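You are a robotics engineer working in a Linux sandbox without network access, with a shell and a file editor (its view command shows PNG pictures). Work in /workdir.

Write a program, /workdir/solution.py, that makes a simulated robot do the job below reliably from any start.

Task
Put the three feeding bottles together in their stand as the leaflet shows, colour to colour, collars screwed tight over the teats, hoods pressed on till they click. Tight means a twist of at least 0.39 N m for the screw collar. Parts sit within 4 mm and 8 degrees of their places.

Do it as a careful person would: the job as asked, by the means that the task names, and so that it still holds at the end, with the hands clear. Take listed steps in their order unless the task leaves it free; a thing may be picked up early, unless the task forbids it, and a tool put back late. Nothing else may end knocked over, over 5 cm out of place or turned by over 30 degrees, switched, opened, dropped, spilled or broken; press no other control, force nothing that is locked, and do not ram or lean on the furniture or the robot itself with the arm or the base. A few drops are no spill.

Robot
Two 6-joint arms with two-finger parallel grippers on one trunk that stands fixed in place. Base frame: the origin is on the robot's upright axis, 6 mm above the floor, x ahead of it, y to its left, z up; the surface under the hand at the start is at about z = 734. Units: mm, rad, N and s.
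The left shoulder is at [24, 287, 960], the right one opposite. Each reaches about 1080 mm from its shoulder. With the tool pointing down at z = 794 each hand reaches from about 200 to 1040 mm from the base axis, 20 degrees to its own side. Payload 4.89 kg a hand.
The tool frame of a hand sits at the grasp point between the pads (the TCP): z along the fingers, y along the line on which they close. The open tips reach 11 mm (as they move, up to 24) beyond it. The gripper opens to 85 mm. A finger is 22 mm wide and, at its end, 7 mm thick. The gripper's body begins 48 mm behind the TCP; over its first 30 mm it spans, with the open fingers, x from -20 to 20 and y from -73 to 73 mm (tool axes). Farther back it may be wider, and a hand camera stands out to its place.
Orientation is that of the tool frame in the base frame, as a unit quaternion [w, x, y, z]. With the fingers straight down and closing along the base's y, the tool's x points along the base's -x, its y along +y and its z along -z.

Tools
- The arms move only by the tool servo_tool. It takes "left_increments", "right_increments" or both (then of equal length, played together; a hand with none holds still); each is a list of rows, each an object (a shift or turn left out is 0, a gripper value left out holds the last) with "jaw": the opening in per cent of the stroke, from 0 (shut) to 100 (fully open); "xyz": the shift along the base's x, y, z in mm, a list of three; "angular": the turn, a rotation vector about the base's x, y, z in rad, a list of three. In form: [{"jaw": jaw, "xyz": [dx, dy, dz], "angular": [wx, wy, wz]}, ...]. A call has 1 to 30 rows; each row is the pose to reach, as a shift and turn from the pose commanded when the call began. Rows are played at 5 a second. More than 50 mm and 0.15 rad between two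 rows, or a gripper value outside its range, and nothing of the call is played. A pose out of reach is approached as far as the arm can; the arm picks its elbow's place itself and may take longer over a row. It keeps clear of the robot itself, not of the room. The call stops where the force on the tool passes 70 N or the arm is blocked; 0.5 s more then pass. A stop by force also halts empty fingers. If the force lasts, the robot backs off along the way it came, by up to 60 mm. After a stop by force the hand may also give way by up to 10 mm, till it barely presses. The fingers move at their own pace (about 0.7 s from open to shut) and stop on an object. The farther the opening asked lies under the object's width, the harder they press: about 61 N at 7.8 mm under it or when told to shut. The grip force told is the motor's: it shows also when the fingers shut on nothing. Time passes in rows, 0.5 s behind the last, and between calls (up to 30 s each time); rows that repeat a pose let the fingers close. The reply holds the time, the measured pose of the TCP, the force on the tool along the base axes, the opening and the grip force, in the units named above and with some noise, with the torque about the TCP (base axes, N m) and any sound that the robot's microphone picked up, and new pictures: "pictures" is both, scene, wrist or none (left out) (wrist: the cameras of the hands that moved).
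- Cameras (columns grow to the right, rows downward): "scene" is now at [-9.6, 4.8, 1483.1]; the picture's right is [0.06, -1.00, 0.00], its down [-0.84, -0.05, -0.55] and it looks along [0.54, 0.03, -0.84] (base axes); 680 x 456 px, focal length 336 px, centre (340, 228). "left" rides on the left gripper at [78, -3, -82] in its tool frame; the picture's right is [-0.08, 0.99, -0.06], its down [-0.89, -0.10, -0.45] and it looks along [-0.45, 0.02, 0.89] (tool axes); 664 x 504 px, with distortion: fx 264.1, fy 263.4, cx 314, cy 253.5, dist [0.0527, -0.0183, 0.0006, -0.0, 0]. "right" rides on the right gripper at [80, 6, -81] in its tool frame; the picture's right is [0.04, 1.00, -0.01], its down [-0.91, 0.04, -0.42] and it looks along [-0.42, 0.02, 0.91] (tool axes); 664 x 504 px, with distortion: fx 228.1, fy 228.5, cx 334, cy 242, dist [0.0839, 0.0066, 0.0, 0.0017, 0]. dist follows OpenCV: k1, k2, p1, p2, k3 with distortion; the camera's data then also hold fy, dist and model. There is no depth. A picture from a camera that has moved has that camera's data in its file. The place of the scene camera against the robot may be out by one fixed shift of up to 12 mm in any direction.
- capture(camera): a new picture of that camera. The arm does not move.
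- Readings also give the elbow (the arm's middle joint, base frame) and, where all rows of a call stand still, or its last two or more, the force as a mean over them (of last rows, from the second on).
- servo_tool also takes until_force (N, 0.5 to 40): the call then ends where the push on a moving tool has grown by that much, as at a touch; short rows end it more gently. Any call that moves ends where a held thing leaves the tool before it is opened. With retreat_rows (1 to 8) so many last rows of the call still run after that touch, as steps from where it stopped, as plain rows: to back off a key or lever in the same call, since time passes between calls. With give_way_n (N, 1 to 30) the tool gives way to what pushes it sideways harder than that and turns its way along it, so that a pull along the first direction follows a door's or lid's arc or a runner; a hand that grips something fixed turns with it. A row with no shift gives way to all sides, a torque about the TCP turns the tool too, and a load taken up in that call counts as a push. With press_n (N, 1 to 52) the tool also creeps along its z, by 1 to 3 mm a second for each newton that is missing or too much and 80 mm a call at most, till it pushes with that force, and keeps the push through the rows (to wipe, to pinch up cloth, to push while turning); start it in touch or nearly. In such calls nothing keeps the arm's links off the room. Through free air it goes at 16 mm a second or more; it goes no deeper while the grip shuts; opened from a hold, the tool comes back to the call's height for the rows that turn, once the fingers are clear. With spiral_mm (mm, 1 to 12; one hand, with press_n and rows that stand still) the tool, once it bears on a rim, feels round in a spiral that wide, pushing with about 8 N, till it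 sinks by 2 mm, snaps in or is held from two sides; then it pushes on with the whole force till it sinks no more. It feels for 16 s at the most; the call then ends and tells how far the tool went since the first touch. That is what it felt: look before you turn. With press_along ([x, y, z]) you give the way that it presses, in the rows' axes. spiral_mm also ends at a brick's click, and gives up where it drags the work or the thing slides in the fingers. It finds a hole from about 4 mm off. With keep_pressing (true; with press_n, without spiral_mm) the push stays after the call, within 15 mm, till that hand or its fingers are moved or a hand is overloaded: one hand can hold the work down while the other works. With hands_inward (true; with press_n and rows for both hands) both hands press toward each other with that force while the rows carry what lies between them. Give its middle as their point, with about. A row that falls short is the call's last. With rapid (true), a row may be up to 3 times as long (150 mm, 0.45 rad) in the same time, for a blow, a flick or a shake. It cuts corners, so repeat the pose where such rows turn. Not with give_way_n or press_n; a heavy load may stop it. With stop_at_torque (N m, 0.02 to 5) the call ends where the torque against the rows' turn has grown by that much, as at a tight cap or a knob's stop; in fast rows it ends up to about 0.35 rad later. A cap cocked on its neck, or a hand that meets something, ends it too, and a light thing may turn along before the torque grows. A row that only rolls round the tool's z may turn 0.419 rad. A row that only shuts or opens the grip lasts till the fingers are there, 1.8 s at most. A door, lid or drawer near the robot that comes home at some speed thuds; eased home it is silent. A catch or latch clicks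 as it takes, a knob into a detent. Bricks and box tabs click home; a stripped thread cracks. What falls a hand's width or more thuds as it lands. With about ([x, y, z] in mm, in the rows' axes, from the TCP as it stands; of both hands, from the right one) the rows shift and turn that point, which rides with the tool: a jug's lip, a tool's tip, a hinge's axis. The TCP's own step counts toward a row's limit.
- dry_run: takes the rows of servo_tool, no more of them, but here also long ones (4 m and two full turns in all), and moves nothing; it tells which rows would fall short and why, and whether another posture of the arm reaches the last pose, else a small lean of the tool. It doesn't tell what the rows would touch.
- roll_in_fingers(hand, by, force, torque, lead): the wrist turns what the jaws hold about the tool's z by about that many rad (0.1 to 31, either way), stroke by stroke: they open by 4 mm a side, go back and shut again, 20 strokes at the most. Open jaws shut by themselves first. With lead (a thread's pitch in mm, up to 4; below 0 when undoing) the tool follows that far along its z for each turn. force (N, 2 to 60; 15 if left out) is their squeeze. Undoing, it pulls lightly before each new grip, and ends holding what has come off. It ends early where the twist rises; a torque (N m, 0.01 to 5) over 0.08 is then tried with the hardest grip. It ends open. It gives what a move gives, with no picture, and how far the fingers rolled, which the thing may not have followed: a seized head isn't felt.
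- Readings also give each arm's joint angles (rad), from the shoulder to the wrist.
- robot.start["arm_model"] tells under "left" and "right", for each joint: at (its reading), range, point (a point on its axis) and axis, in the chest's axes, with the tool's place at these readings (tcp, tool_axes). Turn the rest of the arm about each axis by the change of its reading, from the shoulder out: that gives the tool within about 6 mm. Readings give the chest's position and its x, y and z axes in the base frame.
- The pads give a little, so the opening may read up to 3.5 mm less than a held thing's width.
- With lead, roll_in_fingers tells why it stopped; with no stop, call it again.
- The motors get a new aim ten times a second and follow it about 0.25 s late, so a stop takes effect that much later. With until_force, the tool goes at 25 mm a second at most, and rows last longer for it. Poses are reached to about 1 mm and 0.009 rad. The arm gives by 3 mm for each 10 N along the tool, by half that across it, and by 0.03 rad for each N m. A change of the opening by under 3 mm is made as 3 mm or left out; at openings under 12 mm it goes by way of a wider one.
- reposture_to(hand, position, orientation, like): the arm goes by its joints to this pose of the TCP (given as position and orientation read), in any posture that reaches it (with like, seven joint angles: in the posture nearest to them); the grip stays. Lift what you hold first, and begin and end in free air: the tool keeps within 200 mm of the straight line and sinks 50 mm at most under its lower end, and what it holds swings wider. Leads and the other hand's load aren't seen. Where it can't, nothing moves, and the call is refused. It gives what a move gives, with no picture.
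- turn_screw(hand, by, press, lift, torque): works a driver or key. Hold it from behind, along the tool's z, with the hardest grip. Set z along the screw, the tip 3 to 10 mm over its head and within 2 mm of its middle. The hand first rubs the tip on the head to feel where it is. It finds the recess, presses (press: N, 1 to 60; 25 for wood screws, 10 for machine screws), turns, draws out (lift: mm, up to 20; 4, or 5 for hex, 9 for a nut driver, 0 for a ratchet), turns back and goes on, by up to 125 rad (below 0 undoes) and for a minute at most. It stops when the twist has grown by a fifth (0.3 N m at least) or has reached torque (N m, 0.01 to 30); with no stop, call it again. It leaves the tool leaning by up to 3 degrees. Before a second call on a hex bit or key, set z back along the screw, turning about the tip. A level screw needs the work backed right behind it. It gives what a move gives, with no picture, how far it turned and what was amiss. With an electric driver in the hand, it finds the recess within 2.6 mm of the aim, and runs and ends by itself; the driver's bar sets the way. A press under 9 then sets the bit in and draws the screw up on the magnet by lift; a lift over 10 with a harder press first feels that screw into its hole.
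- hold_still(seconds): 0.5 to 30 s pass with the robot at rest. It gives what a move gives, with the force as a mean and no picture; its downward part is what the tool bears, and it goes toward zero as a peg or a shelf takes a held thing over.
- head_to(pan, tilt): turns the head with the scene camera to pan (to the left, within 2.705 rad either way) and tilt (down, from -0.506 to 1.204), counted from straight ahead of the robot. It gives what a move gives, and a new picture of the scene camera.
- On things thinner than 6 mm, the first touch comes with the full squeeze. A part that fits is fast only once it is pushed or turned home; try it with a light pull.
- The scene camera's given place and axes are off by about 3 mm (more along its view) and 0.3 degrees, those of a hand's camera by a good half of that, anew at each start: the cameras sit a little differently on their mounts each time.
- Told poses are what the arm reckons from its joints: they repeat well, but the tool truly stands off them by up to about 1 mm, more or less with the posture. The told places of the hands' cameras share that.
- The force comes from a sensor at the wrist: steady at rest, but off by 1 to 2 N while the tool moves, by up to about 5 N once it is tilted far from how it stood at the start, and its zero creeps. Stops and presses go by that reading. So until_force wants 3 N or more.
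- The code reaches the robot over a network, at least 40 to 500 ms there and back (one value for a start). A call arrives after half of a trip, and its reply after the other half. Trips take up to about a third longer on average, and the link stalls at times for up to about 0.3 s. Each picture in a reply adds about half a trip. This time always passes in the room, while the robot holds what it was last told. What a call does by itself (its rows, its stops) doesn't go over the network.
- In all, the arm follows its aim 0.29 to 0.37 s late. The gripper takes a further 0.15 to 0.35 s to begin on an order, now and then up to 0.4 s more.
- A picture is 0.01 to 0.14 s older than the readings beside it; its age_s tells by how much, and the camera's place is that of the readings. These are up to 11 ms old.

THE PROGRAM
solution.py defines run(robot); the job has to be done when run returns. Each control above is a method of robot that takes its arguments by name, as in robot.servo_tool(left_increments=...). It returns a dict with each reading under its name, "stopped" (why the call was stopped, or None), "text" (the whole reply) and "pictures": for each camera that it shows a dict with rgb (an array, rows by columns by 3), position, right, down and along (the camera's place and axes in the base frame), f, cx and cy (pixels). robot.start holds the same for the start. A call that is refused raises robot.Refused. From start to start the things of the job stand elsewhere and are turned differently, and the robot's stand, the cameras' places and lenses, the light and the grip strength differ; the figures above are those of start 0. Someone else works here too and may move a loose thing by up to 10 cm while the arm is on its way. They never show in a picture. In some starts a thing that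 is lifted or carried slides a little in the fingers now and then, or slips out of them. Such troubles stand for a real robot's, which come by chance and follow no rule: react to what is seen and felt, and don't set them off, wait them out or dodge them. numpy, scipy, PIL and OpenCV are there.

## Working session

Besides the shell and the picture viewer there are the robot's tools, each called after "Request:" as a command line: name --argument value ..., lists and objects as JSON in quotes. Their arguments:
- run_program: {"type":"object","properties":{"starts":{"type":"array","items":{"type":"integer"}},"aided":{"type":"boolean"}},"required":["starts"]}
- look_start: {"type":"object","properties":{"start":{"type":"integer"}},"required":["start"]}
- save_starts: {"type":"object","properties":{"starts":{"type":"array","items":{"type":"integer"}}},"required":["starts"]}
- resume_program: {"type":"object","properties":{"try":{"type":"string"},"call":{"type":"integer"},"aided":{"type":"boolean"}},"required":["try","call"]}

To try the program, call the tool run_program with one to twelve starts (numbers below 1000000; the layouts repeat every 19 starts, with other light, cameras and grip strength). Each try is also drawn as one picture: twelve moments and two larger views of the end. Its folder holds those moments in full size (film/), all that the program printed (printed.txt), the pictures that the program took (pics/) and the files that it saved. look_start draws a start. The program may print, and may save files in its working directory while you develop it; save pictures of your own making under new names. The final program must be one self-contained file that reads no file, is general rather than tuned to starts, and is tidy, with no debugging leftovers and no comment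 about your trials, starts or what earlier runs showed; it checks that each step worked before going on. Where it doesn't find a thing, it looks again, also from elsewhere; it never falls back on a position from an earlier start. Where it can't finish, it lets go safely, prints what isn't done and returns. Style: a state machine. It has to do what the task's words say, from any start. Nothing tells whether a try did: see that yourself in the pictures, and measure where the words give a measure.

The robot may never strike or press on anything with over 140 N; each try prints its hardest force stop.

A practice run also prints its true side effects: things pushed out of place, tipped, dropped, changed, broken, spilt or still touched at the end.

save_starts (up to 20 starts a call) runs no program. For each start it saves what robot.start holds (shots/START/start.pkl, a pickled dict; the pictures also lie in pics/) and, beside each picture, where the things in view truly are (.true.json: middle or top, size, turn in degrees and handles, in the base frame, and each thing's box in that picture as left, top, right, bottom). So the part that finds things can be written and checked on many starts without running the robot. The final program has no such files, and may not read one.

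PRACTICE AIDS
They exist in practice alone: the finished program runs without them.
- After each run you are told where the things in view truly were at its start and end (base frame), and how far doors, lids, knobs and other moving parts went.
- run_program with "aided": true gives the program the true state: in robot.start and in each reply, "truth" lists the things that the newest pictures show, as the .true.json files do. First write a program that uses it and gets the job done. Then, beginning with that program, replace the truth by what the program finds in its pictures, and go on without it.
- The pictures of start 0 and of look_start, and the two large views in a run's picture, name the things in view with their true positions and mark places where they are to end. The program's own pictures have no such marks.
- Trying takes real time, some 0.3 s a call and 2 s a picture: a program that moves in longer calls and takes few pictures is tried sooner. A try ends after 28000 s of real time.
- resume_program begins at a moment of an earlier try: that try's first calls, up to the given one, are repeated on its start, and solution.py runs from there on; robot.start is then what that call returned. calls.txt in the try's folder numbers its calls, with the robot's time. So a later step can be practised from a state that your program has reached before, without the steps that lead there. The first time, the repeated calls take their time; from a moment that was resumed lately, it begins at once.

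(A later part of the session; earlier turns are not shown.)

Request:
run_program --starts '[416,417,419,504,505,506,507,508,509,510,511,512]'

```text
start 416: the program ran to its end; ended at 1291 s after 503 calls; force stops 0; side effects: none; picture: runs/025_start416/film.png
truly, at the start (base frame, mm): bottle stand middle [472.0, -175.0, 757.0], turned -101.0 degrees; feeding bottle middle [550.0, 344.0, 792.0], turned 159.0 degrees; latex teat middle [628.0, 39.0, 766.0], turned -121.0 degrees; feeding bottle middle [578.0, 191.0, 792.0], turned 21.0 degrees; latex teat middle [507.0, 168.0, 766.0], turned -13.0 degrees; feeding bottle middle [696.0, 173.0, 792.0], turned 176.0 degrees; latex teat middle [680.0, -40.0, 766.0], turned 134.0 degrees; screw collar middle [563.0, -518.0, 754.0], turned 157.0 degrees; teat hood middle [554.0, 51.0, 766.0], turned 132.0 degrees; screw collar middle [421.0, 63.0, 754.0], turned -112.0 degrees; teat hood middle [636.0, -205.0, 766.0], turned 114.0 degrees; screw collar middle [462.0, -447.0, 754.0], turned -100.0 degrees; teat hood middle [625.0, -448.0, 766.0], turned -9.0 degrees; bottle leaflet middle [889.0, -4.0, 876.0], turned -84.0 degrees
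truly, at the end (base frame, mm): bottle stand middle [472.0, -175.0, 757.0], turned -101.0 degrees; feeding bottle middle [494.0, -83.0, 798.0], turned 124.0 degrees; latex teat middle [478.0, -176.0, 866.0], turned -124.0 degrees; feeding bottle middle [477.0, -176.0, 798.0], turned -19.0 degrees; feeding bottle middle [459.0, -271.0, 798.0], turned 134.0 degrees; latex teat middle [460.0, -271.0, 866.0], turned 105.0 degrees; screw collar middle [494.0, -83.0, 848.0], turned -22.0 degrees; teat hood middle [494.0, -83.0, 878.0], turned 136.0 degrees; screw collar middle [477.0, -176.0, 848.0], turned 26.0 degrees; teat hood middle [477.0, -176.0, 878.0], turned 111.0 degrees; screw collar middle [459.0, -271.0, 848.0], turned 107.0 degrees; teat hood middle [459.0, -271.0, 878.0], turned 40.0 degrees
Done.

start 417: the program ran to its end; ended at 1194 s after 501 calls; force stops 0; side effects: none; picture: runs/025_start417/film.png
truly, at the start (base frame, mm): bottle stand middle [440.0, -61.0, 745.0], turned -87.0 degrees; feeding bottle middle [561.0, 213.0, 780.0], turned -25.0 degrees; latex teat middle [436.0, -425.0, 755.0], turned 177.0 degrees; feeding bottle middle [558.0, -58.0, 780.0], turned 163.0 degrees; latex teat middle [364.0, 162.0, 755.0], turned -6.0 degrees; feeding bottle middle [428.0, 260.0, 780.0], turned -27.0 degrees; latex teat middle [648.0, -355.0, 755.0], turned -13.0 degrees; screw collar middle [586.0, -139.0, 742.0], turned -32.0 degrees; teat hood middle [641.0, 81.0, 754.0], turned -168.0 degrees; screw collar middle [344.0, -138.0, 742.0], turned 61.0 degrees; teat hood middle [505.0, 361.0, 754.0], turned 165.0 degrees; screw collar middle [314.0, -374.0, 742.0], turned -163.0 degrees; teat hood middle [582.0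, -254.0, 754.0], turned -89.0 degrees; bottle leaflet middle [816.0, -4.0, 860.0], turned -96.0 degrees
truly, at the end (base frame, mm): bottle stand middle [440.0, -61.0, 745.0], turned -87.0 degrees; feeding bottle middle [441.0, 34.0, 786.0], turned -47.0 degrees; feeding bottle middle [446.0, -60.0, 786.0], turned 153.0 degrees; feeding bottle middle [452.0, -155.0, 786.0], turned -74.0 degrees; screw collar middle [441.0, 34.0, 836.0], turned -155.0 degrees; teat hood middle [441.0, 34.0, 866.0], turned -174.0 degrees; screw collar middle [446.0, -60.0, 836.0], turned -68.0 degrees; teat hood middle [446.0, -60.0, 866.0], turned 111.0 degrees; screw collar middle [452.0, -155.0, 836.0], turned 98.0 degrees; teat hood middle [452.0, -155.0, 866.0], turned -63.0 degrees
Done.

start 419: the program ran to its end; ended at 1235 s after 497 calls; force stops 0; side effects: none; picture: runs/025_start419/film.png
truly, at the start (base frame, mm): bottle stand middle [446.0, 92.0, 760.0], turned 77.0 degrees; feeding bottle middle [389.0, 454.0, 794.0], turned 86.0 degrees; latex teat middle [609.0, 7.0, 770.0], turned -46.0 degrees; feeding bottle middle [648.0, 58.0, 794.0], turned 127.0 degrees; latex teat middle [331.0, 362.0, 770.0], turned 156.0 degrees; feeding bottle middle [503.0, 325.0, 794.0], turned -166.0 degrees; latex teat middle [458.0, -253.0, 770.0], turned -55.0 degrees; screw collar middle [646.0, -325.0, 758.0], turned 166.0 degrees; teat hood middle [699.0, 433.0, 770.0], turned -83.0 degrees; screw collar middle [553.0, -142.0, 758.0], turned 130.0 degrees; teat hood middle [330.0, 123.0, 770.0], turned -144.0 degrees; screw collar middle [339.0, -237.0, 758.0], turned 126.0 degrees; teat hood middle [448.0, -342.0, 770.0], turned -4.0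 degrees; bottle leaflet middle [813.0, 119.0, 884.0], turned -84.0 degrees
truly, at the end (base frame, mm): bottle stand middle [447.0, 92.0, 760.0], turned 77.0 degrees; feeding bottle middle [420.0, 3.0, 801.0], turned 18.0 degrees; feeding bottle middle [442.0, 94.0, 801.0], turned 87.0 degrees; feeding bottle middle [464.0, 183.0, 801.0], turned -171.0 degrees; screw collar middle [420.0, 3.0, 849.0], turned 33.0 degrees; teat hood middle [420.0, 3.0, 879.0], turned -141.0 degrees; screw collar middle [442.0, 94.0, 849.0], turned -42.0 degrees; teat hood middle [442.0, 94.0, 879.0], turned -157.0 degrees; screw collar middle [464.0, 183.0, 849.0], turned 10.0 degrees; teat hood middle [464.0, 183.0, 879.0], turned 58.0 degrees
Done.

start 504: the program ran to its end; ended at 1178 s after 502 calls; force stops 0; side effects: none; picture: runs/025_start504/film.png
truly, at the start (base frame, mm): bottle stand middle [475.0, -58.0, 749.0], turned -76.0 degrees; feeding bottle middle [342.0, 223.0, 781.0], turned 75.0 degrees; latex teat middle [574.0, 376.0, 758.0], turned 165.0 degrees; feeding bottle middle [583.0, 166.0, 781.0], turned -68.0 degrees; latex teat middle [748.0, -359.0, 758.0], turned 107.0 degrees; feeding bottle middle [284.0, 297.0, 781.0], turned -34.0 degrees; latex teat middle [387.0, -50.0, 758.0], turned -3.0 degrees; screw collar middle [310.0, 23.0, 746.0], turned -26.0 degrees; teat hood middle [601.0, -47.0, 757.0], turned 79.0 degrees; screw collar middle [574.0, -255.0, 746.0], turned 120.0 degrees; teat hood middle [760.0, -274.0, 757.0], turned -116.0 degrees; screw collar middle [345.0, -150.0, 746.0], turned -48.0 degrees; teat hood middle [589.0, -116.0, 757.0], turned -3.0 degrees; bottle leaflet middle [790.0, 49.0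, 870.0], turned -82.0 degrees
truly, at the end (base frame, mm): bottle stand middle [477.0, -58.0, 749.0], turned -76.0 degrees; feeding bottle middle [462.0, 28.0, 787.0], turned 59.0 degrees; feeding bottle middle [482.0, -58.0, 787.0], turned -85.0 degrees; latex teat middle [503.0, -144.0, 851.0], turned 157.0 degrees; feeding bottle middle [503.0, -143.0, 787.0], turned -67.0 degrees; latex teat middle [483.0, -58.0, 851.0], turned -53.0 degrees; screw collar middle [462.0, 28.0, 834.0], turned 38.0 degrees; teat hood middle [462.0, 28.0, 862.0], turned 63.0 degrees; screw collar middle [482.0, -58.0, 834.0], turned -109.0 degrees; teat hood middle [482.0, -58.0, 862.0], turned -80.0 degrees; screw collar middle [503.0, -143.0, 834.0], turned 35.0 degrees; teat hood middle [503.0, -143.0, 862.0], turned -4.0 degrees
pick: the fingers missed the teat
Done.

start 505: the program ran to its end; ended at 1126 s after 496 calls; force stops 0; side effects: none; picture: runs/025_start505/film.png
truly, at the start (base frame, mm): bottle stand middle [510.0, -2.0, 756.0], turned 1.0 degrees; feeding bottle middle [757.0, -26.0, 787.0], turned -96.0 degrees; latex teat middle [676.0, -185.0, 765.0], turned -98.0 degrees; feeding bottle middle [552.0, 163.0, 787.0], turned -120.0 degrees; latex teat middle [494.0, -439.0, 765.0], turned -154.0 degrees; feeding bottle middle [489.0, 303.0, 787.0], turned -64.0 degrees; latex teat middle [589.0, -343.0, 765.0], turned -140.0 degrees; screw collar middle [509.0, -238.0, 754.0], turned 138.0 degrees; teat hood middle [423.0, 173.0, 764.0], turned -72.0 degrees; screw collar middle [386.0, -239.0, 754.0], turned -82.0 degrees; teat hood middle [527.0, 85.0, 764.0], turned 92.0 degrees; screw collar middle [687.0, -434.0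, 754.0], turned -64.0 degrees; teat hood middle [554.0, 363.0, 764.0], turned -5.0 degrees; bottle leaflet middle [902.0, 6.0, 873.0], turned -93.0 degrees
truly, at the end (base frame, mm): bottle stand middle [511.0, -2.0, 756.0], turned 1.0 degrees; feeding bottle middle [427.0, 2.0, 793.0], turned -111.0 degrees; feeding bottle middle [512.0, 2.0, 793.0], turned -127.0 degrees; feeding bottle middle [595.0, 4.0, 793.0], turned -101.0 degrees; screw collar middle [427.0, 2.0, 837.0], turned -134.0 degrees; teat hood middle [427.0, 2.0, 863.0], turned -71.0 degrees; screw collar middle [512.0, 2.0, 837.0], turned -30.0 degrees; teat hood middle [512.0, 2.0, 864.0], turned 130.0 degrees; screw collar middle [595.0, 4.0, 837.0], turned 3.0 degrees; teat hood middle [595.0, 4.0, 864.0], turned -42.0 degrees
pick: the green bottle is not where it was
Done.

start 506: the program ran to its end; ended at 1228 s after 532 calls; force stops 0; side effects: none; picture: runs/025_start506/film.png
truly, at the start (base frame, mm): bottle stand middle [493.0, -36.0, 752.0], turned 77.0 degrees; feeding bottle middle [642.0, 218.0, 785.0], turned 37.0 degrees; latex teat middle [416.0, -299.0, 761.0], turned 72.0 degrees; feeding bottle middle [483.0, 288.0, 785.0], turned -147.0 degrees; latex teat middle [435.0, 372.0, 761.0], turned 154.0 degrees; feeding bottle middle [666.0, 26.0, 785.0], turned 108.0 degrees; latex teat middle [433.0, 184.0, 761.0], turned -30.0 degrees; screw collar middle [606.0, -52.0, 750.0], turned 135.0 degrees; teat hood middle [582.0, -393.0, 761.0], turned 1.0 degrees; screw collar middle [499.0, -268.0, 750.0], turned 34.0 degrees; teat hood middle [352.0, -248.0, 761.0], turned 136.0 degrees; screw collar middle [641.0, -287.0, 750.0],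 turned -3.0 degrees; teat hood middle [691.0, 101.0, 761.0], turned -88.0 degrees; bottle leaflet middle [853.0, -54.0, 864.0], turned -97.0 degrees
truly, at the end (base frame, mm): bottle stand middle [493.0, -36.0, 752.0], turned 77.0 degrees; feeding bottle middle [469.0, -121.0, 791.0], turned -28.0 degrees; latex teat middle [511.0, 52.0, 855.0], turned 95.0 degrees; feeding bottle middle [490.0, -34.0, 791.0], turned -171.0 degrees; latex teat middle [468.0, -120.0, 855.0], turned 80.0 degrees; feeding bottle middle [510.0, 52.0, 791.0], turned 67.0 degrees; latex teat middle [490.0, -33.0, 855.0], turned -35.0 degrees; screw collar middle [469.0, -121.0, 838.0], turned 35.0 degrees; teat hood middle [469.0, -121.0, 867.0], turned 48.0 degrees; screw collar middle [490.0, -34.0, 838.0], turned -77.0 degrees; teat hood middle [490.0, -34.0, 867.0], turned 163.0 degrees; screw collar middle [510.0, 52.0, 838.0], turned -75.0 degrees; teat hood middle [510.0, 52.0, 867.0], turned -86.0 degrees
Done.

start 507: the program ran to its end; ended at 1144 s after 465 calls; force stops 0; side effects: none; picture: runs/025_start507/film.png
truly, at the start (base frame, mm): bottle stand middle [563.0, 1.0, 747.0], turned -80.0 degrees; feeding bottle middle [610.0, 455.0, 781.0], turned 174.0 degrees; latex teat middle [607.0, -200.0, 756.0], turned 36.0 degrees; feeding bottle middle [746.0, 66.0, 781.0], turned 176.0 degrees; latex teat middle [390.0, 185.0, 756.0], turned -72.0 degrees; feeding bottle middle [451.0, 101.0, 781.0], turned -9.0 degrees; latex teat middle [526.0, 302.0, 756.0], turned -174.0 degrees; screw collar middle [681.0, -254.0, 744.0], turned 61.0 degrees; teat hood middle [432.0, -123.0, 756.0], turned 33.0 degrees; screw collar middle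 [718.0, -420.0, 744.0], turned -161.0 degrees; teat hood middle [447.0, -297.0, 756.0], turned 16.0 degrees; screw collar middle [506.0, -367.0, 744.0], turned 52.0 degrees; teat hood middle [578.0, 383.0, 756.0], turned 47.0 degrees
truly, at the end (base frame, mm): bottle stand middle [563.0, 1.0, 747.0], turned -80.0 degrees; feeding bottle middle [552.0, 93.0, 787.0], turned 122.0 degrees; feeding bottle middle [568.0, 4.0, 787.0], turned 155.0 degrees; feeding bottle middle [584.0, -89.0, 787.0], turned -9.0 degrees; screw collar middle [552.0, 93.0, 836.0], turned -153.0 degrees; teat hood middle [552.0, 93.0, 865.0], turned 74.0 degrees; screw collar middle [568.0, 4.0, 836.0], turned -1.0 degrees; teat hood middle [568.0, 4.0, 865.0], turned 48.0 degrees; screw collar middle [584.0, -89.0, 836.0], turned -151.0 degrees; teat hood middle [584.0, -89.0, 865.0], turned -3.0 degrees
Done.

start 508: the program ran to its end; ended at 1233 s after 530 calls; force stops 0; side effects: none; picture: runs/025_start508/film.png
truly, at the start (base frame, mm): bottle stand middle [450.0, -76.0, 759.0], turned 74.0 degrees; feeding bottle middle [646.0, 101.0, 792.0], turned -38.0 degrees; latex teat middle [402.0, 371.0, 768.0], turned -106.0 degrees; feeding bottle middle [432.0, 278.0, 792.0], turned -105.0 degrees; latex teat middle [635.0, -133.0, 768.0], turned -103.0 degrees; feeding bottle middle [485.0, 168.0, 792.0], turned -172.0 degrees; latex teat middle [362.0, -261.0, 768.0], turned 177.0 degrees; screw collar middle [706.0, -438.0, 756.0], turned -166.0 degrees; teat hood middle [578.0, -262.0, 768.0], turned 177.0 degrees; screw collar middle [429.0, -308.0, 756.0], turned -151.0 degrees; teat hood middle [703.0, 370.0, 768.0], turned 155.0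 degrees; screw collar middle [359.0, -414.0, 756.0], turned -39.0 degrees; teat hood middle [562.0, 261.0, 768.0], turned 152.0 degrees; bottle leaflet middle [833.0, 26.0, 868.0], turned -103.0 degrees
truly, at the end (base frame, mm): bottle stand middle [451.0, -76.0, 759.0], turned 74.0 degrees; feeding bottle middle [420.0, -161.0, 798.0], turned -79.0 degrees; feeding bottle middle [446.0, -75.0, 798.0], turned -141.0 degrees; feeding bottle middle [471.0, 11.0, 798.0], turned 147.0 degrees; screw collar middle [420.0, -161.0, 846.0], turned 73.0 degrees; teat hood middle [420.0, -161.0, 875.0], turned -154.0 degrees; screw collar middle [446.0, -75.0, 846.0], turned 88.0 degrees; teat hood middle [446.0, -75.0, 875.0], turned 79.0 degrees; screw collar middle [471.0, 11.0, 846.0], turned -138.0 degrees; teat hood middle [471.0, 11.0, 875.0], turned 136.0 degrees
Done.

start 509: the program ran to its end; ended at 1265 s after 550 calls; force stops 0; side effects: none; picture: runs/025_start509/film.png
truly, at the start (base frame, mm): bottle stand middle [383.0, 0.0, 747.0], turned 86.0 degrees; feeding bottle middle [627.0, 105.0, 778.0], turned 105.0 degrees; latex teat middle [500.0, -465.0, 756.0], turned 80.0 degrees; feeding bottle middle [449.0, 244.0, 778.0], turned 162.0 degrees; latex teat middle [540.0, 76.0, 756.0], turned 111.0 degrees; feeding bottle middle [438.0, 406.0, 778.0], turned 30.0 degrees; latex teat middle [691.0, -291.0, 756.0], turned 43.0 degrees; screw collar middle [428.0, -313.0, 745.0], turned 126.0 degrees; teat hood middle [367.0, 304.0, 756.0], turned 170.0 degrees; screw collar middle [549.0, -163.0, 745.0], turned -122.0 degrees; teat hood middle [521.0, 286.0, 756.0], turned -47.0 degrees; screw collar middle [541.0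, -367.0, 745.0], turned 38.0 degrees; teat hood middle [519.0, -42.0, 756.0], turned -155.0 degrees; bottle leaflet middle [807.0, 74.0, 875.0], turned -82.0 degrees
truly, at the end (base frame, mm): bottle stand middle [384.0, 1.0, 747.0], turned 86.0 degrees; feeding bottle middle [374.0, -84.0, 784.0], turned 72.0 degrees; feeding bottle middle [379.0, 1.0, 784.0], turned 123.0 degrees; feeding bottle middle [383.0, 85.0, 784.0], turned 11.0 degrees; screw collar middle [374.0, -84.0, 828.0], turned 153.0 degrees; teat hood middle [374.0, -84.0, 855.0], turned 136.0 degrees; screw collar middle [379.0, 1.0, 828.0], turned -121.0 degrees; teat hood middle [379.0, 1.0, 855.0], turned -50.0 degrees; screw collar middle [383.0, 85.0, 828.0], turned 75.0 degrees; teat hood middle [383.0, 85.0, 855.0], turned -139.0 degrees
Done.

start 510: the program ran to its end; ended at 1283 s after 529 calls; force stops 0; side effects: none; picture: runs/025_start510/film.png
truly, at the start (base frame, mm): bottle stand middle [441.0, 117.0, 752.0], turned -178.0 degrees; feeding bottle middle [330.0, 232.0, 784.0], turned 0.0 degrees; latex teat middle [434.0, 367.0, 761.0], turned -120.0 degrees; feeding bottle middle [596.0, 410.0, 784.0], turned 49.0 degrees; latex teat middle [441.0, -203.0, 761.0], turned -162.0 degrees; feeding bottle middle [534.0, 473.0, 784.0], turned 50.0 degrees; latex teat middle [650.0, -218.0, 761.0], turned -90.0 degrees; screw collar middle [311.0, -33.0, 749.0], turned -102.0 degrees; teat hood middle [520.0, 274.0, 761.0], turned -41.0 degrees; screw collar middle [515.0, -51.0, 749.0], turned -149.0 degrees; teat hood middle [372.0, 387.0, 761.0], turned 119.0 degrees; screw collar middle [499.0, -253.0, 749.0], turned 152.0 degrees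; teat hood middle [456.0, 15.0, 761.0], turned -74.0 degrees; bottle leaflet middle [774.0, 100.0, 872.0], turned -74.0 degrees
truly, at the end (base frame, mm): bottle stand middle [442.0, 117.0, 752.0], turned -177.0 degrees; feeding bottle middle [530.0, 116.0, 790.0], turned -7.0 degrees; feeding bottle middle [442.0, 111.0, 790.0], turned 14.0 degrees; feeding bottle middle [356.0, 108.0, 790.0], turned -2.0 degrees; screw collar middle [530.0, 116.0, 836.0], turned -114.0 degrees; teat hood middle [530.0, 116.0, 864.0], turned -38.0 degrees; screw collar middle [442.0, 111.0, 836.0], turned -152.0 degrees; teat hood middle [442.0, 111.0, 864.0], turned 84.0 degrees; screw collar middle [356.0, 108.0, 836.0], turned 167.0 degrees; teat hood middle [356.0, 108.0, 864.0], turned -73.0 degrees
pick: the fingers missed the collar
Done.

start 511: the program ran to its end; ended at 1185 s after 502 calls; force stops 0; side effects: none; picture: runs/025_start511/film.png
truly, at the start (base frame, mm): bottle stand middle [472.0, -175.0, 757.0], turned -101.0 degrees; feeding bottle middle [550.0, 344.0, 792.0], turned 159.0 degrees; latex teat middle [628.0, 39.0, 766.0], turned -121.0 degrees; feeding bottle middle [578.0, 191.0, 792.0], turned 21.0 degrees; latex teat middle [507.0, 168.0, 766.0], turned -13.0 degrees; feeding bottle middle [696.0, 173.0, 792.0], turned 176.0 degrees; latex teat middle [680.0, -40.0, 766.0], turned 134.0 degrees; screw collar middle [563.0, -518.0, 754.0], turned 157.0 degrees; teat hood middle [554.0, 51.0, 766.0], turned 132.0 degrees; screw collar middle [421.0, 63.0, 754.0], turned -112.0 degrees; teat hood middle [636.0, -205.0, 766.0], turned 114.0 degrees; screw collar middle [462.0, -447.0, 754.0], turned -100.0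 degrees; teat hood middle [625.0, -448.0, 766.0], turned -9.0 degrees; bottle leaflet middle [889.0, -4.0, 876.0], turned -84.0 degrees
truly, at the end (base frame, mm): bottle stand middle [473.0, -176.0, 757.0], turned -101.0 degrees; feeding bottle middle [496.0, -85.0, 798.0], turned 130.0 degrees; latex teat middle [477.0, -176.0, 866.0], turned -125.0 degrees; feeding bottle middle [478.0, -176.0, 798.0], turned -20.0 degrees; feeding bottle middle [461.0, -270.0, 798.0], turned 134.0 degrees; latex teat middle [461.0, -269.0, 866.0], turned 109.0 degrees; screw collar middle [496.0, -85.0, 848.0], turned -21.0 degrees; teat hood middle [496.0, -85.0, 878.0], turned 137.0 degrees; screw collar middle [478.0, -176.0, 848.0], turned 26.0 degrees; teat hood middle [478.0, -176.0, 878.0], turned 111.0 degrees; screw collar middle [461.0, -270.0, 848.0], turned 101.0 degrees; teat hood middle [461.0, -270.0, 878.0], turned 40.0 degrees
Done.

start 512: the program ran to its end; ended at 1372 s after 546 calls; force stops 0; side effects: none; picture: runs/025_start512/film.png
truly, at the start (base frame, mm): bottle stand middle [440.0, -61.0, 745.0], turned -87.0 degrees; feeding bottle middle [561.0, 213.0, 780.0], turned -25.0 degrees; latex teat middle [436.0, -425.0, 755.0], turned 177.0 degrees; feeding bottle middle [558.0, -58.0, 780.0], turned 163.0 degrees; latex teat middle [364.0, 162.0, 755.0], turned -6.0 degrees; feeding bottle middle [428.0, 260.0, 780.0], turned -27.0 degrees; latex teat middle [648.0, -355.0, 755.0], turned -13.0 degrees; screw collar middle [586.0, -139.0, 742.0], turned -32.0 degrees; teat hood middle [641.0, 81.0, 754.0], turned -168.0 degrees; screw collar middle [344.0, -138.0, 742.0], turned 61.0 degrees; teat hood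 middle [505.0, 361.0, 754.0], turned 165.0 degrees; screw collar middle [314.0, -374.0, 742.0], turned -163.0 degrees; teat hood middle [582.0, -254.0, 754.0], turned -89.0 degrees; bottle leaflet middle [816.0, -4.0, 860.0], turned -96.0 degrees
truly, at the end (base frame, mm): bottle stand middle [441.0, -60.0, 745.0], turned -87.0 degrees; feeding bottle middle [441.0, 33.0, 786.0], turned -42.0 degrees; feeding bottle middle [446.0, -60.0, 786.0], turned 158.0 degrees; feeding bottle middle [452.0, -156.0, 786.0], turned -71.0 degrees; screw collar middle [441.0, 33.0, 836.0], turned -173.0 degrees; teat hood middle [441.0, 33.0, 866.0], turned 165.0 degrees; screw collar middle [446.0, -60.0, 836.0], turned -88.0 degrees; teat hood middle [446.0, -60.0, 866.0], turned 111.0 degrees; screw collar middle [452.0, -156.0, 836.0], turned 97.0 degrees; teat hood middle [452.0, -156.0, 866.0], turned -63.0 degrees
pick: the fingers missed the teat
Done.
```

```bash
cd /workdir; cat > dev/audit.py <<'E'
import sys,glob,re
for d in sorted(sum((glob.glob(f'/workdir/runs/{r}_start*') for r in sys.argv[1:]),[])):
    L=open(d+'/log.txt').read().split('\n'); o=[]
    tw=[l.split()[-1] for l in L if 'TWIST' in l]; snaps=sum(l.count('snap') for l in L if 'heard' in l)
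    fin=[re.search(r'\[(.*)\]',l) for l in L if 'progress' in l][-3:]
    off=max([sum(float(x)**2 for x in m[1].split())**.5 for m in fin if m],default=-1)
    step=''
    for i,l in enumerate(L):
        n=l.split(' ')[0]
        if '== ' in l: step=l.split()[4]
        if 'SETBACK' in l: o.append(n+':'+l.split('SETBACK')[1][:44])
        if 'spiral' in l: o.append(n+':spiral '+step)
        if 'lowered False' in l: o.append(n+':'+l.split(' ',2)[2])
        for k in('slid True','== SET_DOWN','== CENTRE','== MAKE','leant','out of reach','blocked','REFUSED','thud','crack','Traceback'):
            if k in l and 'dry_run' not in l: o.append(n+':'+k)
        if 'inhand' in l:
            m=re.search(r'array\(\[(.*?)\]\), .pitch (.*?).,',l)
            if not m: o.append(n+':inhand None'); continue
            v=[float(x) for x in m[1].split(',')]
            if abs(v[0])>1.8 or abs(v[1])>1.5 or abs(v[2])>3.5 or abs(float(m[2]))>3: o.append(f'{n}:{step} slid {v} {m[2]}')
    print(d.split('/')[-1],tw,'snaps',snaps,'off %.1f'%off,'; '.join(o[:14]))
E
python3 dev/audit.py 023 024 025 | grep -v "024_start41[679]"
```

```text
023_start23 ['0.81', '0.58', '0.59'] snaps 3 off 1.1 188:spiral collar; 225:spiral collar; 476: the blue hood is not where it was
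023_start249 ['0.70', '0.86', '0.53'] snaps 3 off 1.9 90:bottle slid [-1.4, 0.1, -0.4] 11.0
023_start25 ['0.88', '0.68', '0.92'] snaps 3 off 1.1 
023_start271 ['0.95', '1.26', '0.66'] snaps 3 off 2.1 
023_start391 ['0.61', '0.99', '0.62'] snaps 3 off 1.3 81: the blue bottle is not where it was; 134: the left hand was stopped on its way down; 172:== SET_DOWN; 190:== SET_DOWN; 307:spiral collar; 550:hood slid [0.0, 0.3, -0.0] 6.2
024_start412 ['0.54', '0.94', '0.74'] snaps 3 off 2.5 67: the fingers missed the bottle; 255:spiral collar
024_start413 ['0.66', '0.58', '0.67'] snaps 3 off 1.3 190:spiral collar; 210:spiral collar; 210:lowered False [-0.5 -0.5  6.7] 
024_start414 ['0.76', '0.79', '0.70'] snaps 3 off 1.9 66: the fingers missed the bottle; 255:spiral collar; 275:spiral collar
024_start415 ['0.89', '0.61', '1.06'] snaps 3 off 2.5 205:spiral collar; 443:leant; 540:== CENTRE
024_start418 ['0.81', '0.66', '0.56'] snaps 3 off 1.5 189:spiral collar; 222:collar slid [0.8, 0.3, -4.1] -10.7
024_start421 ['0.77', '0.63', '0.71'] snaps 3 off 0.9 149:slid True; 154:slid True; 160:spiral teat; 214:collar slid [0.4, 0.5, -6.0] 0.8; 410: the green hood is not where it was
024_start425 ['0.62', '0.96', '0.79'] snaps 3 off 1.7 81: the green bottle is not where it was; 196:spiral collar
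024_start426 ['0.58', '0.76', '0.51'] snaps 3 off 1.0 205:spiral collar; 475:hood slid [-0.0, 0.2, -4.4] -0.0; 520:== CENTRE
024_start427 ['0.77', '0.66', '0.50'] snaps 3 off 2.4 
025_start416 ['0.75', '0.61', '0.82'] snaps 3 off 1.9 
025_start417 ['0.65', '0.64', '0.61'] snaps 3 off 1.4 206:spiral collar; 221:collar slid [0.4, 0.2, 0.1] -12.4
025_start419 ['0.71', '0.60', '0.64'] snaps 3 off 1.2 145:teat slid [0.0, 0.5, 0.4] -12.6; 207:spiral collar
025_start504 ['0.51', '0.66', '0.93'] snaps 3 off 0.6 146: the fingers missed the teat; 223:spiral collar
025_start505 ['0.50', '0.56', '0.76'] snaps 3 off 1.1 45: the green bottle is not where it was
025_start506 ['1.21', '0.86', '0.54'] snaps 3 off 1.3 70:bottle slid [-3.2, 0.2, 7.7] -2.3; 170:spiral collar; 437:spiral hood; 498:== CENTRE; 515:== CENTRE
025_start507 ['0.75', '0.68', '0.68'] snaps 3 off 1.7 170:spiral collar; 207:spiral collar
025_start508 ['0.99', '0.80', '0.91'] snaps 3 off 1.1 188:spiral collar; 208:spiral collar; 228:spiral collar
025_start509 ['0.82', '1.71', '0.75'] snaps 3 off 2.0 189:spiral collar; 204:collar slid [0.2, 0.4, -5.3] 1.0; 209:spiral collar; 532:== CENTRE
025_start510 ['0.55', '0.91', '0.56'] snaps 3 off 0.9 197: the fingers missed the collar; 483:slid True; 488:slid True
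025_start511 ['0.99', '0.56', '0.70'] snaps 3 off 1.4 208:spiral collar
025_start512 ['0.84', '0.61', '0.59'] snaps 3 off 1.5 122: the fingers missed the teat; 218:spiral collar; 238:spiral collar; 238:lowered False [-2.5  1.2  5.8] ; 246:spiral collar; 261:collar slid [0.1, -0.2, 0.1] -12.5
```

```bash
cd /workdir; show(){ awk -v a=$2 -v b=$3 '$1>=a && $1<=b' runs/$1/log.txt | grep -v "stand \[\|pictures" | cut -c1-${4:-175}; echo; }; show 024_start413 205 219; show 025_start512 232 247; show 024_start415 438 447 330; grep -n -B9 "nip 1.71" runs/025_start509/log.txt | cut -c1-200;  grep -n -B7 "nip 1.2" runs/025_start506/log.txt | cut -c1-200
```

```text
205 t446 locate green bottle [468.9  12.5 797.8] tilt 0.0  shift [-0.3  1.1  0. ] 0.77
205 t446 locate amber teat [467.7  13.9 862.7] tilt 0.0  shift [-1.5  2.5  0. ] 1.0
205 t446 inhand (array([ 0.2,  0.2, -0.7]), 'pitch 0.5', '', '0.87')
206 t448    . r 3   [470.2  12.8 933.5] F [-0.1  0.5  0.4] Tz 0.02 g 54.1 36.1 j7 0.087
207 t451    . r 12  {'until_force': 6.0} [470.3  13.1 876.4] F [-0.2 -0.3 -0.5] Tz 0.05 g 54.1 36.8 j7 0.087
208 t452 slid False 0.73 
209 t454    . r 13  {'until_force': 4.0} [470.7  12.6 870.1] F [ 0.4 -0.6  1. ] Tz 0.04 g 54.1 36.5 j7 0.086 TOUCH
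210 t471    . r 3  {'press_n': 9, 'spiral_mm': 3} [469.1  13.2 869.3] F [0.6 0.5 7.5] Tz -0.02 g 54.1 36.2 j7 0.086 the right tool went since the first touch: [-1.8, 0.2, -0.6
210 t471 lowered False [-0.5 -0.5  6.7] 
211 t473    . r 3   [468.   12.  905.2] F [ 0.3 -0.2 -0.6] Tz 0.01 g 54.1 36.5 j7 0.105
212 t474    . r 3   [520.2  41.6 922.7] F [-0.9 -0.7 -0.3] Tz 0.02 g 54.1 36.1 j7 0.08
213 t475 locate green bottle [469.6  12.3 797.8] tilt 0.0  shift [-0.2  0.9  0. ] 0.78
213 t475 locate amber teat [468.5  13.5 862.7] tilt 0.0  shift [-1.3  2.1  0. ] 1.0
213 t475 inhand (array([-0.3, -0.2,  0.2]), 'pitch 0.8', '', '0.82')
214 t477    . r 3   [470.1  13.5 935.1] F [ 0.   0.7 -0.5] Tz 0.02 g 54.1 36.5 j7 0.086
215 t480    . r 12  {'until_force': 6.0} [469.9  13.4 877.9] F [-0.5  0.1  0.5] Tz 0.02 g 54.1 36.6 j7 0.086
216 t481 slid False 0.76 
217 t484    . r 13  {'until_force': 4.0} [469.8  13.5 863.2] F [-0.3  0.1  0.6] Tz 0.04 g 54.1 36.3 j7 0.087 TOUCH
217 t484 lowered True [-0.   0.1  0.4] 
218 t485    . r 1 jaw  [469.8  13.5 863.2] F [-0.4  0.3 -0.2] Tz 0.03 g 68.0 0.0 j7 0.087
219 t487    . r 3   [469.4  13.2 903.4] F [-0.4 -0.4 -0.4] Tz -0.01 g 68.0 0.2 j7 0.087

232 t555    . r 9   [478.7  77.  921.4] F [ 0.2 -0.5 -1.4] Tz -0.02 g 56.3 45.0 j7 -0.18
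233 t556 locate pink bottle [439.9  33.8 787. ] tilt 0.0  shift [-0.8  1.   0. ] 0.87
233 t556 locate amber teat [438.8  34.  855.1] tilt 0.0  shift [-1.9  1.2  0. ] 1.0
233 t556 inhand (array([ 0.7, -0.1, -1.3]), 'pitch 0.4', '', '0.92')
234 t558    . r 4   [439.   34.7 923.4] F [-0.2  0.  -1.1] Tz -0.03 g 56.3 45.8 j7 -0.195
235 t561    . r 12  {'until_force': 6.0} [438.9  34.8 867.1] F [ 0.1 -0.3 -0.8] Tz 0.01 g 56.3 45.8 j7 -0.195
236 t562 slid False 0.83 
237 t564    . r 13  {'until_force': 4.0} [439.1  34.7 860.1] F [-0.1 -0.3 -1.4] Tz 0.0 g 56.3 45.1 j7 -0.195 TOUCH
238 t581    . r 3  {'press_n': 9, 'spiral_mm': 3} [437.2  35.5 858.7] F [2.4 0.6 7. ] Tz 0.0 g 56.3 45.3 j7 -0.201 the right tool went since the first touch: [-2.2, -0.2, 0.0]
238 t581 lowered False [-2.5  1.2  5.8] 
239 t583    . r 3   [436.1  34.6 895.4] F [ 0.2 -0.2 -1.5] Tz -0.03 g 56.3 45.3 j7 -0.194
240 t584    . r 3   [478.1  77.3 920.5] F [-0.3 -0.3 -0.5] Tz -0.01 g 56.3 44.8 j7 -0.178
241 t585 locate pink bottle [440.1  34.8 787. ] tilt 0.0  shift [-0.7  2.   0. ] 0.81
241 t585 locate amber teat [438.2  35.2 855.1] tilt 0.0  shift [-2.7  2.4  0. ] 1.0
241 t585 inhand (array([ 0.1, -0. ,  0. ]), 'pitch 0.9', '', '0.94')
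242 t587    . r 4   [439.   34.7 924.6] F [ 0.3 -0.2 -0.9] Tz 0.0 g 56.3 45.8 j7 -0.194
243 t590    . r 12  {'until_force': 6.0} [439.3  35.6 867.6] F [ 0.  -0.3 -0.9] Tz -0.01 g 56.3 45.5 j7 -0.194
244 t592 slid False 0.82 
245 t594    . r 13  {'until_force': 4.0} [439.   35.3 860. ] F [-0.2 -0.4 -0.8] Tz 0.0 g 56.3 45.4 j7 -0.194 TOUCH
246 t612    . r 3  {'press_n': 9, 'spiral_mm': 3} [438.   36.8 854.6] F [ 1.5 -4.3  8.5] Tz -0.01 g 56.3 45.9 j7 -0.208 the right tool went since the first touch: [-1.3, 1.2, 
246 t612 lowered True [-1.4  1.4  1.6] 
247 t612    . r 1   [437.9  37.1 854.7] F [ 1.3 -3.1  3.9] Tz -0.02 g 56.3 45.6 j7 -0.192

438 t980    . l 6   [417.4 128.3 931.5] F [-0.4  0.6 -0.6] Tz -0.01 g 65.1 0.0 j7 0.698
440 t982    . l 3   [354.2 108.8 931.2] F [-0.1  0.2 -0.9] Tz -0.01 g 65.1 0.1 j7 0.806
441 t983 locate green collar [353.4 107.5 832.6] tilt 0.0  shift [-0.5 -0.9 -6.4] 0.76
441 t983 relyaw []
442 t986    . l 13   [ 420.   560.6 1058.8] F [-0.4  0.3 -0.7] Tz -0.01 g 65.1 0.1 j7 -0.724
443 t988    . r 1 jaw  [343.8 105.3 795.5] F [-0.5  2.   0.8] Tz -0.39 g 65.5 0.1 j7 0.6 the right forearm leant on something, up to 11 N
444 t991    . r 8   [343.1 105.3 905.2] F [-0.4  2.2  0.4] Tz -0.44 g 65.5 0.2 j7 0.609
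444 t991 == PICK hood pink left
445 t995    . r 18   [ 419.4 -560.5 1058.4] F [-0.7  0.2  1.3] Tz -0.02 g 65.5 0.1 j7 -0.724
446 t998    . l 12   [577.4 273.2 842.9] F [-0.8  0.6  0.1] Tz 0.0 g 65.1 0.1 j7 0.03

491-344 t833    . l 1 jaw  [378.9   0.9 841.4] F [2.3 0.1 1. ] Tz -0.01 g 63.2 0.1 j7 -0.197
492-345 t836    . l 11  {'stop_at_torque': 0.2} [378.5   1.3 842.6] F [ 0.2 -0.8  0.3] Tz -0.01 g 63.2 0.3 j7 1.206
493-346 t838    . l 1 jaw  [378.7   0.8 843.2] F [ 1.  -1.3  1. ] Tz 0.0 g 49.6 91.7 j7 1.204
494-347 t846    . l 24  {'stop_at_torque': 0.3} [379.1   0.2 842.3] F [0.3 2.2 7.9] Tz 0.16 g 49.1 91.3 j7 -0.152 stopped in row 24 (left hand): the torque grew by the amount asked; the commanded pose
495-348 t848    . l 4   [379.2  -0.2 842.5] F [ 0.9 -6.5  0.3] Tz 0.53 g 49.1 90.9 j7 -0.164
496-349 t849    . l 4   [379.5  -0.3 842.4] F [ 0.4 -7.9 -4. ] Tz 0.21 g 49.1 91.0 j7 -0.18
497-350 t850    . l 4   [379.6   0.1 842.4] F [ 0.6 -9.2 -3.3] Tz 0.56 g 49.1 90.5 j7 -0.199
498-351 t852    . l 4   [379.5  -0.2 842.3] F [ 0.  -6.   0.3] Tz 1.72 g 49.1 90.9 j7 -0.215
499-352 t853    . l 3   [379.5  -0.2 842.2] F [ 0.3 -0.1  6.3] Tz 1.72 g 49.1 91.1 j7 -0.218
500:352 t853 nip 1.71 []
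383-260 t591    . l 1 jaw  [ 469.3 -120.8  851.8] F [-1.3  1.2  2.3] Tz 0.05 g 53.3 34.4 j7 -0.003
384-261 t597    . l 27  {'stop_at_torque': 0.3} [ 469.4 -120.9  851.1] F [ 0.  -0.6  1.5] Tz 0.03 g 53.3 34.5 j7 -1.557 stopped in row 27 (left hand): the torque grew by the amount asked; the commande
385-262 t599    . l 4   [ 469.5 -120.9  851.2] F [0.8 0.1 0. ] Tz -0.09 g 53.3 34.1 j7 -1.571
386-263 t600    . l 4   [ 469.7 -120.9  851.2] F [ 0.9 -0.4 -0.3] Tz 0.28 g 53.3 34.9 j7 -1.583
387-264 t602    . l 4   [ 469.9 -121.   851.3] F [ 1.2 -1.1 -0.4] Tz 0.57 g 53.3 34.4 j7 -1.597
388-265 t603    . l 4   [ 470.  -121.1  851.7] F [ 0.3 -2.   0.7] Tz 1.22 g 53.3 34.6 j7 -1.614
389-266 t605    . l 3   [ 470.  -121.1  851.6] F [ 0.1 -2.3  0.6] Tz 1.28 g 53.3 34.9 j7 -1.62
390:266 t605 nip 1.21 []
```

```bash
cd /workdir; python3 - <<'E'
import glob,re,pickle,numpy as np
np.set_printoptions(precision=1,suppress=True,linewidth=200)
rows=[]
for d in sorted(glob.glob('runs/02[345]_*')):
    L=open(d+'/log.txt').read().split('\n'); step=''
    for i,l in enumerate(L):
        if '== ' in l: step=l.split()[4]
        if 'lowered' in l and step=='collar':
            fin=np.array(re.search(r'\[(.*?)\]',l)[1].split(),float); sp='spiral' in L[i-1]
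            P=lambda l:np.array(re.search(r'\[(.*?)\]',l)[1].split(),float); F=lambda l:np.array(re.search(r'F \[(.*?)\]',l)[1].split(),float)
            first=fin+P(L[i-1-sp])-P(L[i-1])
            loc=[x for x in L[i:i+12] if 'locate' in x and 'collar' in x]
            rows.append((first[2],d[-3:],first,F(L[i-1-sp]),fin if sp else '',loc[0].split('shift')[1] if loc else ''))
for r in sorted(rows,key=lambda r:r[0])[::-1][:30]: print(*r[1:])
print(np.sort([r[0] for r in rows]))
E
```

```text
413 [ 1.1 -1.1  7.5] [ 0.4 -0.6  1. ] [-0.5 -0.5  6.7] 
425 [-1.1 -0.4  7.3] [ 0.   0.6 -0.1] [-1.6  0.8 -0.7]  [-2.5  0.8  0. ] 0.97
512 [-0.6  0.4  7.2] [-0.1 -0.3 -1.4] [-2.5  1.2  5.8] 
512 [-0.4 -0.1  7. ] [-0.2 -0.4 -0.8] [-1.4  1.4  1.6]  [-1.1  0.4  0. ] 0.97
415 [ 0.6 -0.9  6.9] [0.1 0.  0. ] [1.5 0.9 0.1]  [-0.8  1.4  0. ] 0.92
511 [-0.2  0.8  6.9] [0.2 0.4 0.8] [0.3 1.2 1.4]  [0.8 1.4 0. ] 1.0
506 [-1.4  1.3  6.9] [ 0.6 -0.1  0.4] [ 0.8  2.  -0.2]  [0.4 2.6 0. ] 1.0
512 [ 0.3 -0.4  6.8] [ 0.  -0.4 -0.8] [0.7 1.7 1.4]  [-0.4 -0.1  0. ] 0.97
507 [0.  0.3 6.8] [-1.4  0.2  0. ] [ 0.9 -0.3 -1.1]  [0.8 0.4 0. ] 0.98
412 [0.1 0.1 6.6] [0.7 0.1 0.1] [-0.7  1.  -0.9]  [ 0.5 -0.4  0. ] 0.95
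509 [-1.4 -0.2  6.5] [ 0.9  1.  -0.4] [ 0.1  2.  -0.5]  [-0.3  1.1  0. ] 0.97
509 [ 0.5 -0.8  6.1] [ 0.8  0.7 -0.9] [-1.1  0.5  0.1]  [-0.5  0.7  0. ] 0.97
508 [0.8 0.1 6. ] [ 0.1 -0.1  0.9] [-0.7  0.7  0.5]  [-2.3  1.9  0. ] 0.95
414 [ 0.1 -0.3  6. ] [0.4 1.1 0.9] [ 1.6  1.4 -0.5]  [2.9 1.7 0. ] 1.0
414 [0.2 0.6 5.7] [0.3 0.4 0.6] [ 1.3 -0.7 -0.4]  [-0.  -1.6  0. ] 1.0
391 [ 0.9 -0.3  5.7] [ 0.5 -0.2  0. ] [ 2.4  0.8 -1.1]  [1.9 0.5 0. ] 1.0
508 [0.4 0.6 5.5] [-0.1  0.   0.2] [0.8 3.3 0.3]  [0.  2.4 0. ] 0.94
t23 [0.2 0.1 5.4] [-0.2 -0.1 -0.1] [ 3.4  0.6 -1.6]  [3.9 0.6 0. ] 1.0
418 [ 0.5 -0.1  4.3] [-0.1 -0.1  0.4] [-1.7  0.4  0.5]  [-1.7 -0.3  0. ] 1.0
508 [0.8 0.4 4.2] [-0.3 -0.6  1.1] [2.5 0.3 0.3]  [1.4 0.1 0. ] 1.0
t23 [ 0.6 -0.1  4.1] [-0.6  0.  -0.3] [ 0.  -1.  -0.8]  [-0.9 -0.9  0. ] 0.97
419 [0.6 0.2 4. ] [-0.6  0.2  0.4] [1.7 0.8 1.3]  [0.8 0.  0. ] 1.0
413 [0.1 0.  3.8] [-0.1  0.1  0.1] [2.  1.4 0.7]  [2.7 2.  0. ] 1.0
507 [ 0.2 -0.2  3.5] [-1.4 -0.9 -0.1] [ 2.  1. -1.]  [1.5 0.2 0. ] 1.0
426 [-0.1  0.3  3.4] [0.2 0.2 0.8] [-0.6  0.9 -0.4]  [-1.4  0.6  0. ] 0.97
417 [ 0.5 -0.4  3.4] [-0.3  0.1 -0.4] [1.7 0.7 0.3]  [2.4 0.5 0. ] 0.98
504 [-0.4 -0.9  2.8] [-0.3  0.3  0.1] [ 2.2  0.6 -1.3]  [1.9 0.6 0. ] 1.0
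416 [-0.2 -0.4  1.5] [ 0.7 -1.   0.7]   [0.7 0.3 0. ] 0.98
511 [-0.2  0.5  1.2] [ 0.6 -0.4  1.2]   [0.5 0.7 0. ] 0.98
419 [-0.1 -0.3  1. ] [-0.6  0.3  0.5]   [-0.4 -0.6  0. ] 1.0
[-1.6 -1.6 -1.1 -1.1 -1.  -0.9 -0.9 -0.9 -0.9 -0.9 -0.8 -0.8 -0.8 -0.7 -0.7 -0.7 -0.6 -0.6 -0.6 -0.5 -0.5 -0.4 -0.4 -0.4 -0.2 -0.2 -0.2 -0.1 -0.1  0.   0.   0.1  0.1  0.2  0.3  0.3  0.4  0.4  0.4
  0.5  0.5  0.5  0.6  0.6  0.6  0.7  0.7  0.8  0.8  0.9  1.   1.2  1.5  2.8  3.4  3.4  3.5  3.8  4.   4.1  4.2  4.3  5.4  5.5  5.7  5.7  6.   6.   6.1  6.5  6.6  6.8  6.8  6.9  6.9  6.9  7.   7.2
  7.3  7.5]
```

```bash
cd /workdir; python3 - <<'E'
import glob,re
for d in sorted(glob.glob('runs/025_*')):
    L=open(d+'/log.txt').read().split('\n')
    for i,l in enumerate(L):
        if ' nip ' in l:
            j=i-1
            while 'stop_at_torque' not in L[j]: j-=1
            g=lambda l,k:float(re.search(k+r' (-?[\d.]+)',l)[1])
            print(d[-3:],l.split()[-1],'%.3f'%(g(L[j],'j7')-g(L[i-1],'j7')),[g(x,'Tz') for x in L[j:i]])
E
grep -h "nip\|relyaw" runs/01[89]*/log.txt runs/020*/log.txt | cut -c1-200 | head -12
```

```text
416 [] -0.057 [-0.47, 0.15, 0.57, 0.64, 0.37, 1.12, 0.76]
416 [] 0.016 [-0.26, 0.62, 1.06]
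416 [] 0.061 [-0.34, 0.1, 0.28, 0.18, 0.83, 0.87]
417 [] -0.038 [-0.29, -0.04, 0.64, 0.37, 0.67, 0.66]
417 [] -0.040 [-0.26, -0.04, 0.41, 0.66, 0.72]
417 [] 0.121 [-0.11, 0.11, 0.39, 0.53, 0.58, 0.54, 0.62, 0.62]
419 [] 0.150 [-0.31, 0.35, 0.75, 0.13, 0.19, 0.39, 0.84, 0.3, 0.22, 0.91, 0.72]
419 [] 0.044 [-0.45, -0.02, 0.4, 0.77, 0.61]
419 [] -0.042 [-0.32, 0.06, 0.45, 0.72, 0.66]
504 [] -0.047 [-0.48, 0.58, 0.39, 0.99, 0.51]
504 [] 0.115 [-0.11, -0.08, 0.56, 0.26, 0.52, 0.89, 0.53, 1.2, 0.71]
504 [] 0.050 [-0.15, -0.01, 0.6, 0.61, 0.99, 1.02]
505 [] -0.049 [-0.59, 0.1, 0.27, 0.29, 0.99, 0.52]
505 [] 0.026 [-0.17, 0.13, 0.61, 0.57]
505 [] -0.052 [-0.6, -0.15, -0.07, 0.57, 0.78, 0.86]
506 [] 0.063 [0.03, -0.09, 0.28, 0.57, 1.22, 1.28]
506 [] 0.047 [-0.01, 0.39, 0.32, 0.95, 0.87]
506 [] -0.033 [-0.08, 0.31, 0.68, 0.55]
507 [] -0.145 [-0.3, 0.28, 0.37, 0.27, 0.62, 0.14, 0.2, 0.41, 0.91, 0.76]
507 [] -0.195 [-0.37, 0.08, 0.25, 0.34, 0.88, 0.28, 0.76, 0.17, 0.31, 0.49, 0.6, 0.7, 0.69]
507 [] 0.037 [-0.13, 0.27, 0.67, 0.8]
508 [] 0.042 [0.22, 0.4, -0.06, 0.99, 1.22]
508 [] 0.042 [-0.37, 0.18, 0.66, 0.3, 0.84, 0.8]
508 [] -0.059 [-0.29, 0.59, 0.26, 0.6, 1.17, 0.92]
509 [] 0.101 [-0.38, 0.6, 1.24, 0.46, 1.27, 0.4, 1.12, 0.35, 1.0, 0.83]
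509 [] 0.066 [0.16, 0.53, 0.21, 0.56, 1.72, 1.72]
509 [] -0.330 [-0.14, 0.46, 0.19, -0.01, 0.47, -0.06, -0.18, 0.26, 0.34, 0.5, -0.14, -0.19, -0.13, -0.09, 0.29]
509 [] -0.028 [0.34, 0.2, 0.8, 0.79]
510 [] 0.024 [-0.09, 0.05, 1.0, 0.56]
510 [] -0.047 [0.56, 0.41, 0.5, 1.05, 0.93]
510 [] 0.028 [0.32, 0.02, 0.62, 0.57]
511 [] -0.044 [-0.23, 0.09, 0.89, 0.46, 0.99, 1.12]
511 [] 0.016 [0.23, 0.67, 0.55]
511 [] 0.031 [-0.04, 0.67, 0.29, 0.91, 0.69]
512 [] -0.040 [-0.44, 0.22, 0.53, 0.87, 0.82]
512 [] -0.040 [-0.51, -0.28, 0.52, 0.78, 0.58]
512 [] 0.051 [-0.05, 0.16, 0.55, 0.62, 0.58]
224 t520 relyaw [([458.0, 30.0], 288.0), ([480.0, -57.0], 263.0), ([500.0, -142.0], 46.0)]
275 t666 nip 0.63 [([458.0, 29.0], 320.0), ([480.0, -57.0], 263.0), ([500.0, -142.0], 46.0)]
281 t676 relyaw [([458.0, 29.0], 320.0), ([480.0, -57.0], 263.0), ([500.0, -142.0], 46.0)]
295 t715 relyaw [([459.0, 29.0], 320.0), ([480.0, -56.0], 263.0), ([500.0, -142.0], 46.0)]
336 t841 nip 0.72 [([459.0, 29.0], 320.0), ([479.0, -56.0], 313.0), ([500.0, -142.0], 46.0)]
342 t850 relyaw [([459.0, 29.0], 320.0), ([480.0, -56.0], 312.0), ([500.0, -142.0], 46.0)]
357 t894 relyaw [([459.0, 29.0], 320.0), ([480.0, -56.0], 312.0), ([501.0, -143.0], 46.0)]
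395 t1018 nip 0.66 [([459.0, 29.0], 320.0), ([480.0, -56.0], 313.0), ([502.0, -143.0], 98.0)]
401 t1027 relyaw [([459.0, 29.0], 320.0), ([480.0, -56.0], 313.0), ([501.0, -143.0], 98.0)]
260 t554 relyaw [([550.0, 91.0], 353.0), ([567.0, 0.0], 114.0), ([581.0, -89.0], 130.0)]
298 t665 nip 0.78 [([550.0, 92.0], 26.0), ([568.0, 0.0], 114.0), ([581.0, -90.0], 130.0)]
304 t674 relyaw [([550.0, 91.0], 27.0), ([568.0, 0.0], 114.0), ([581.0, -90.0], 130.0)]
```

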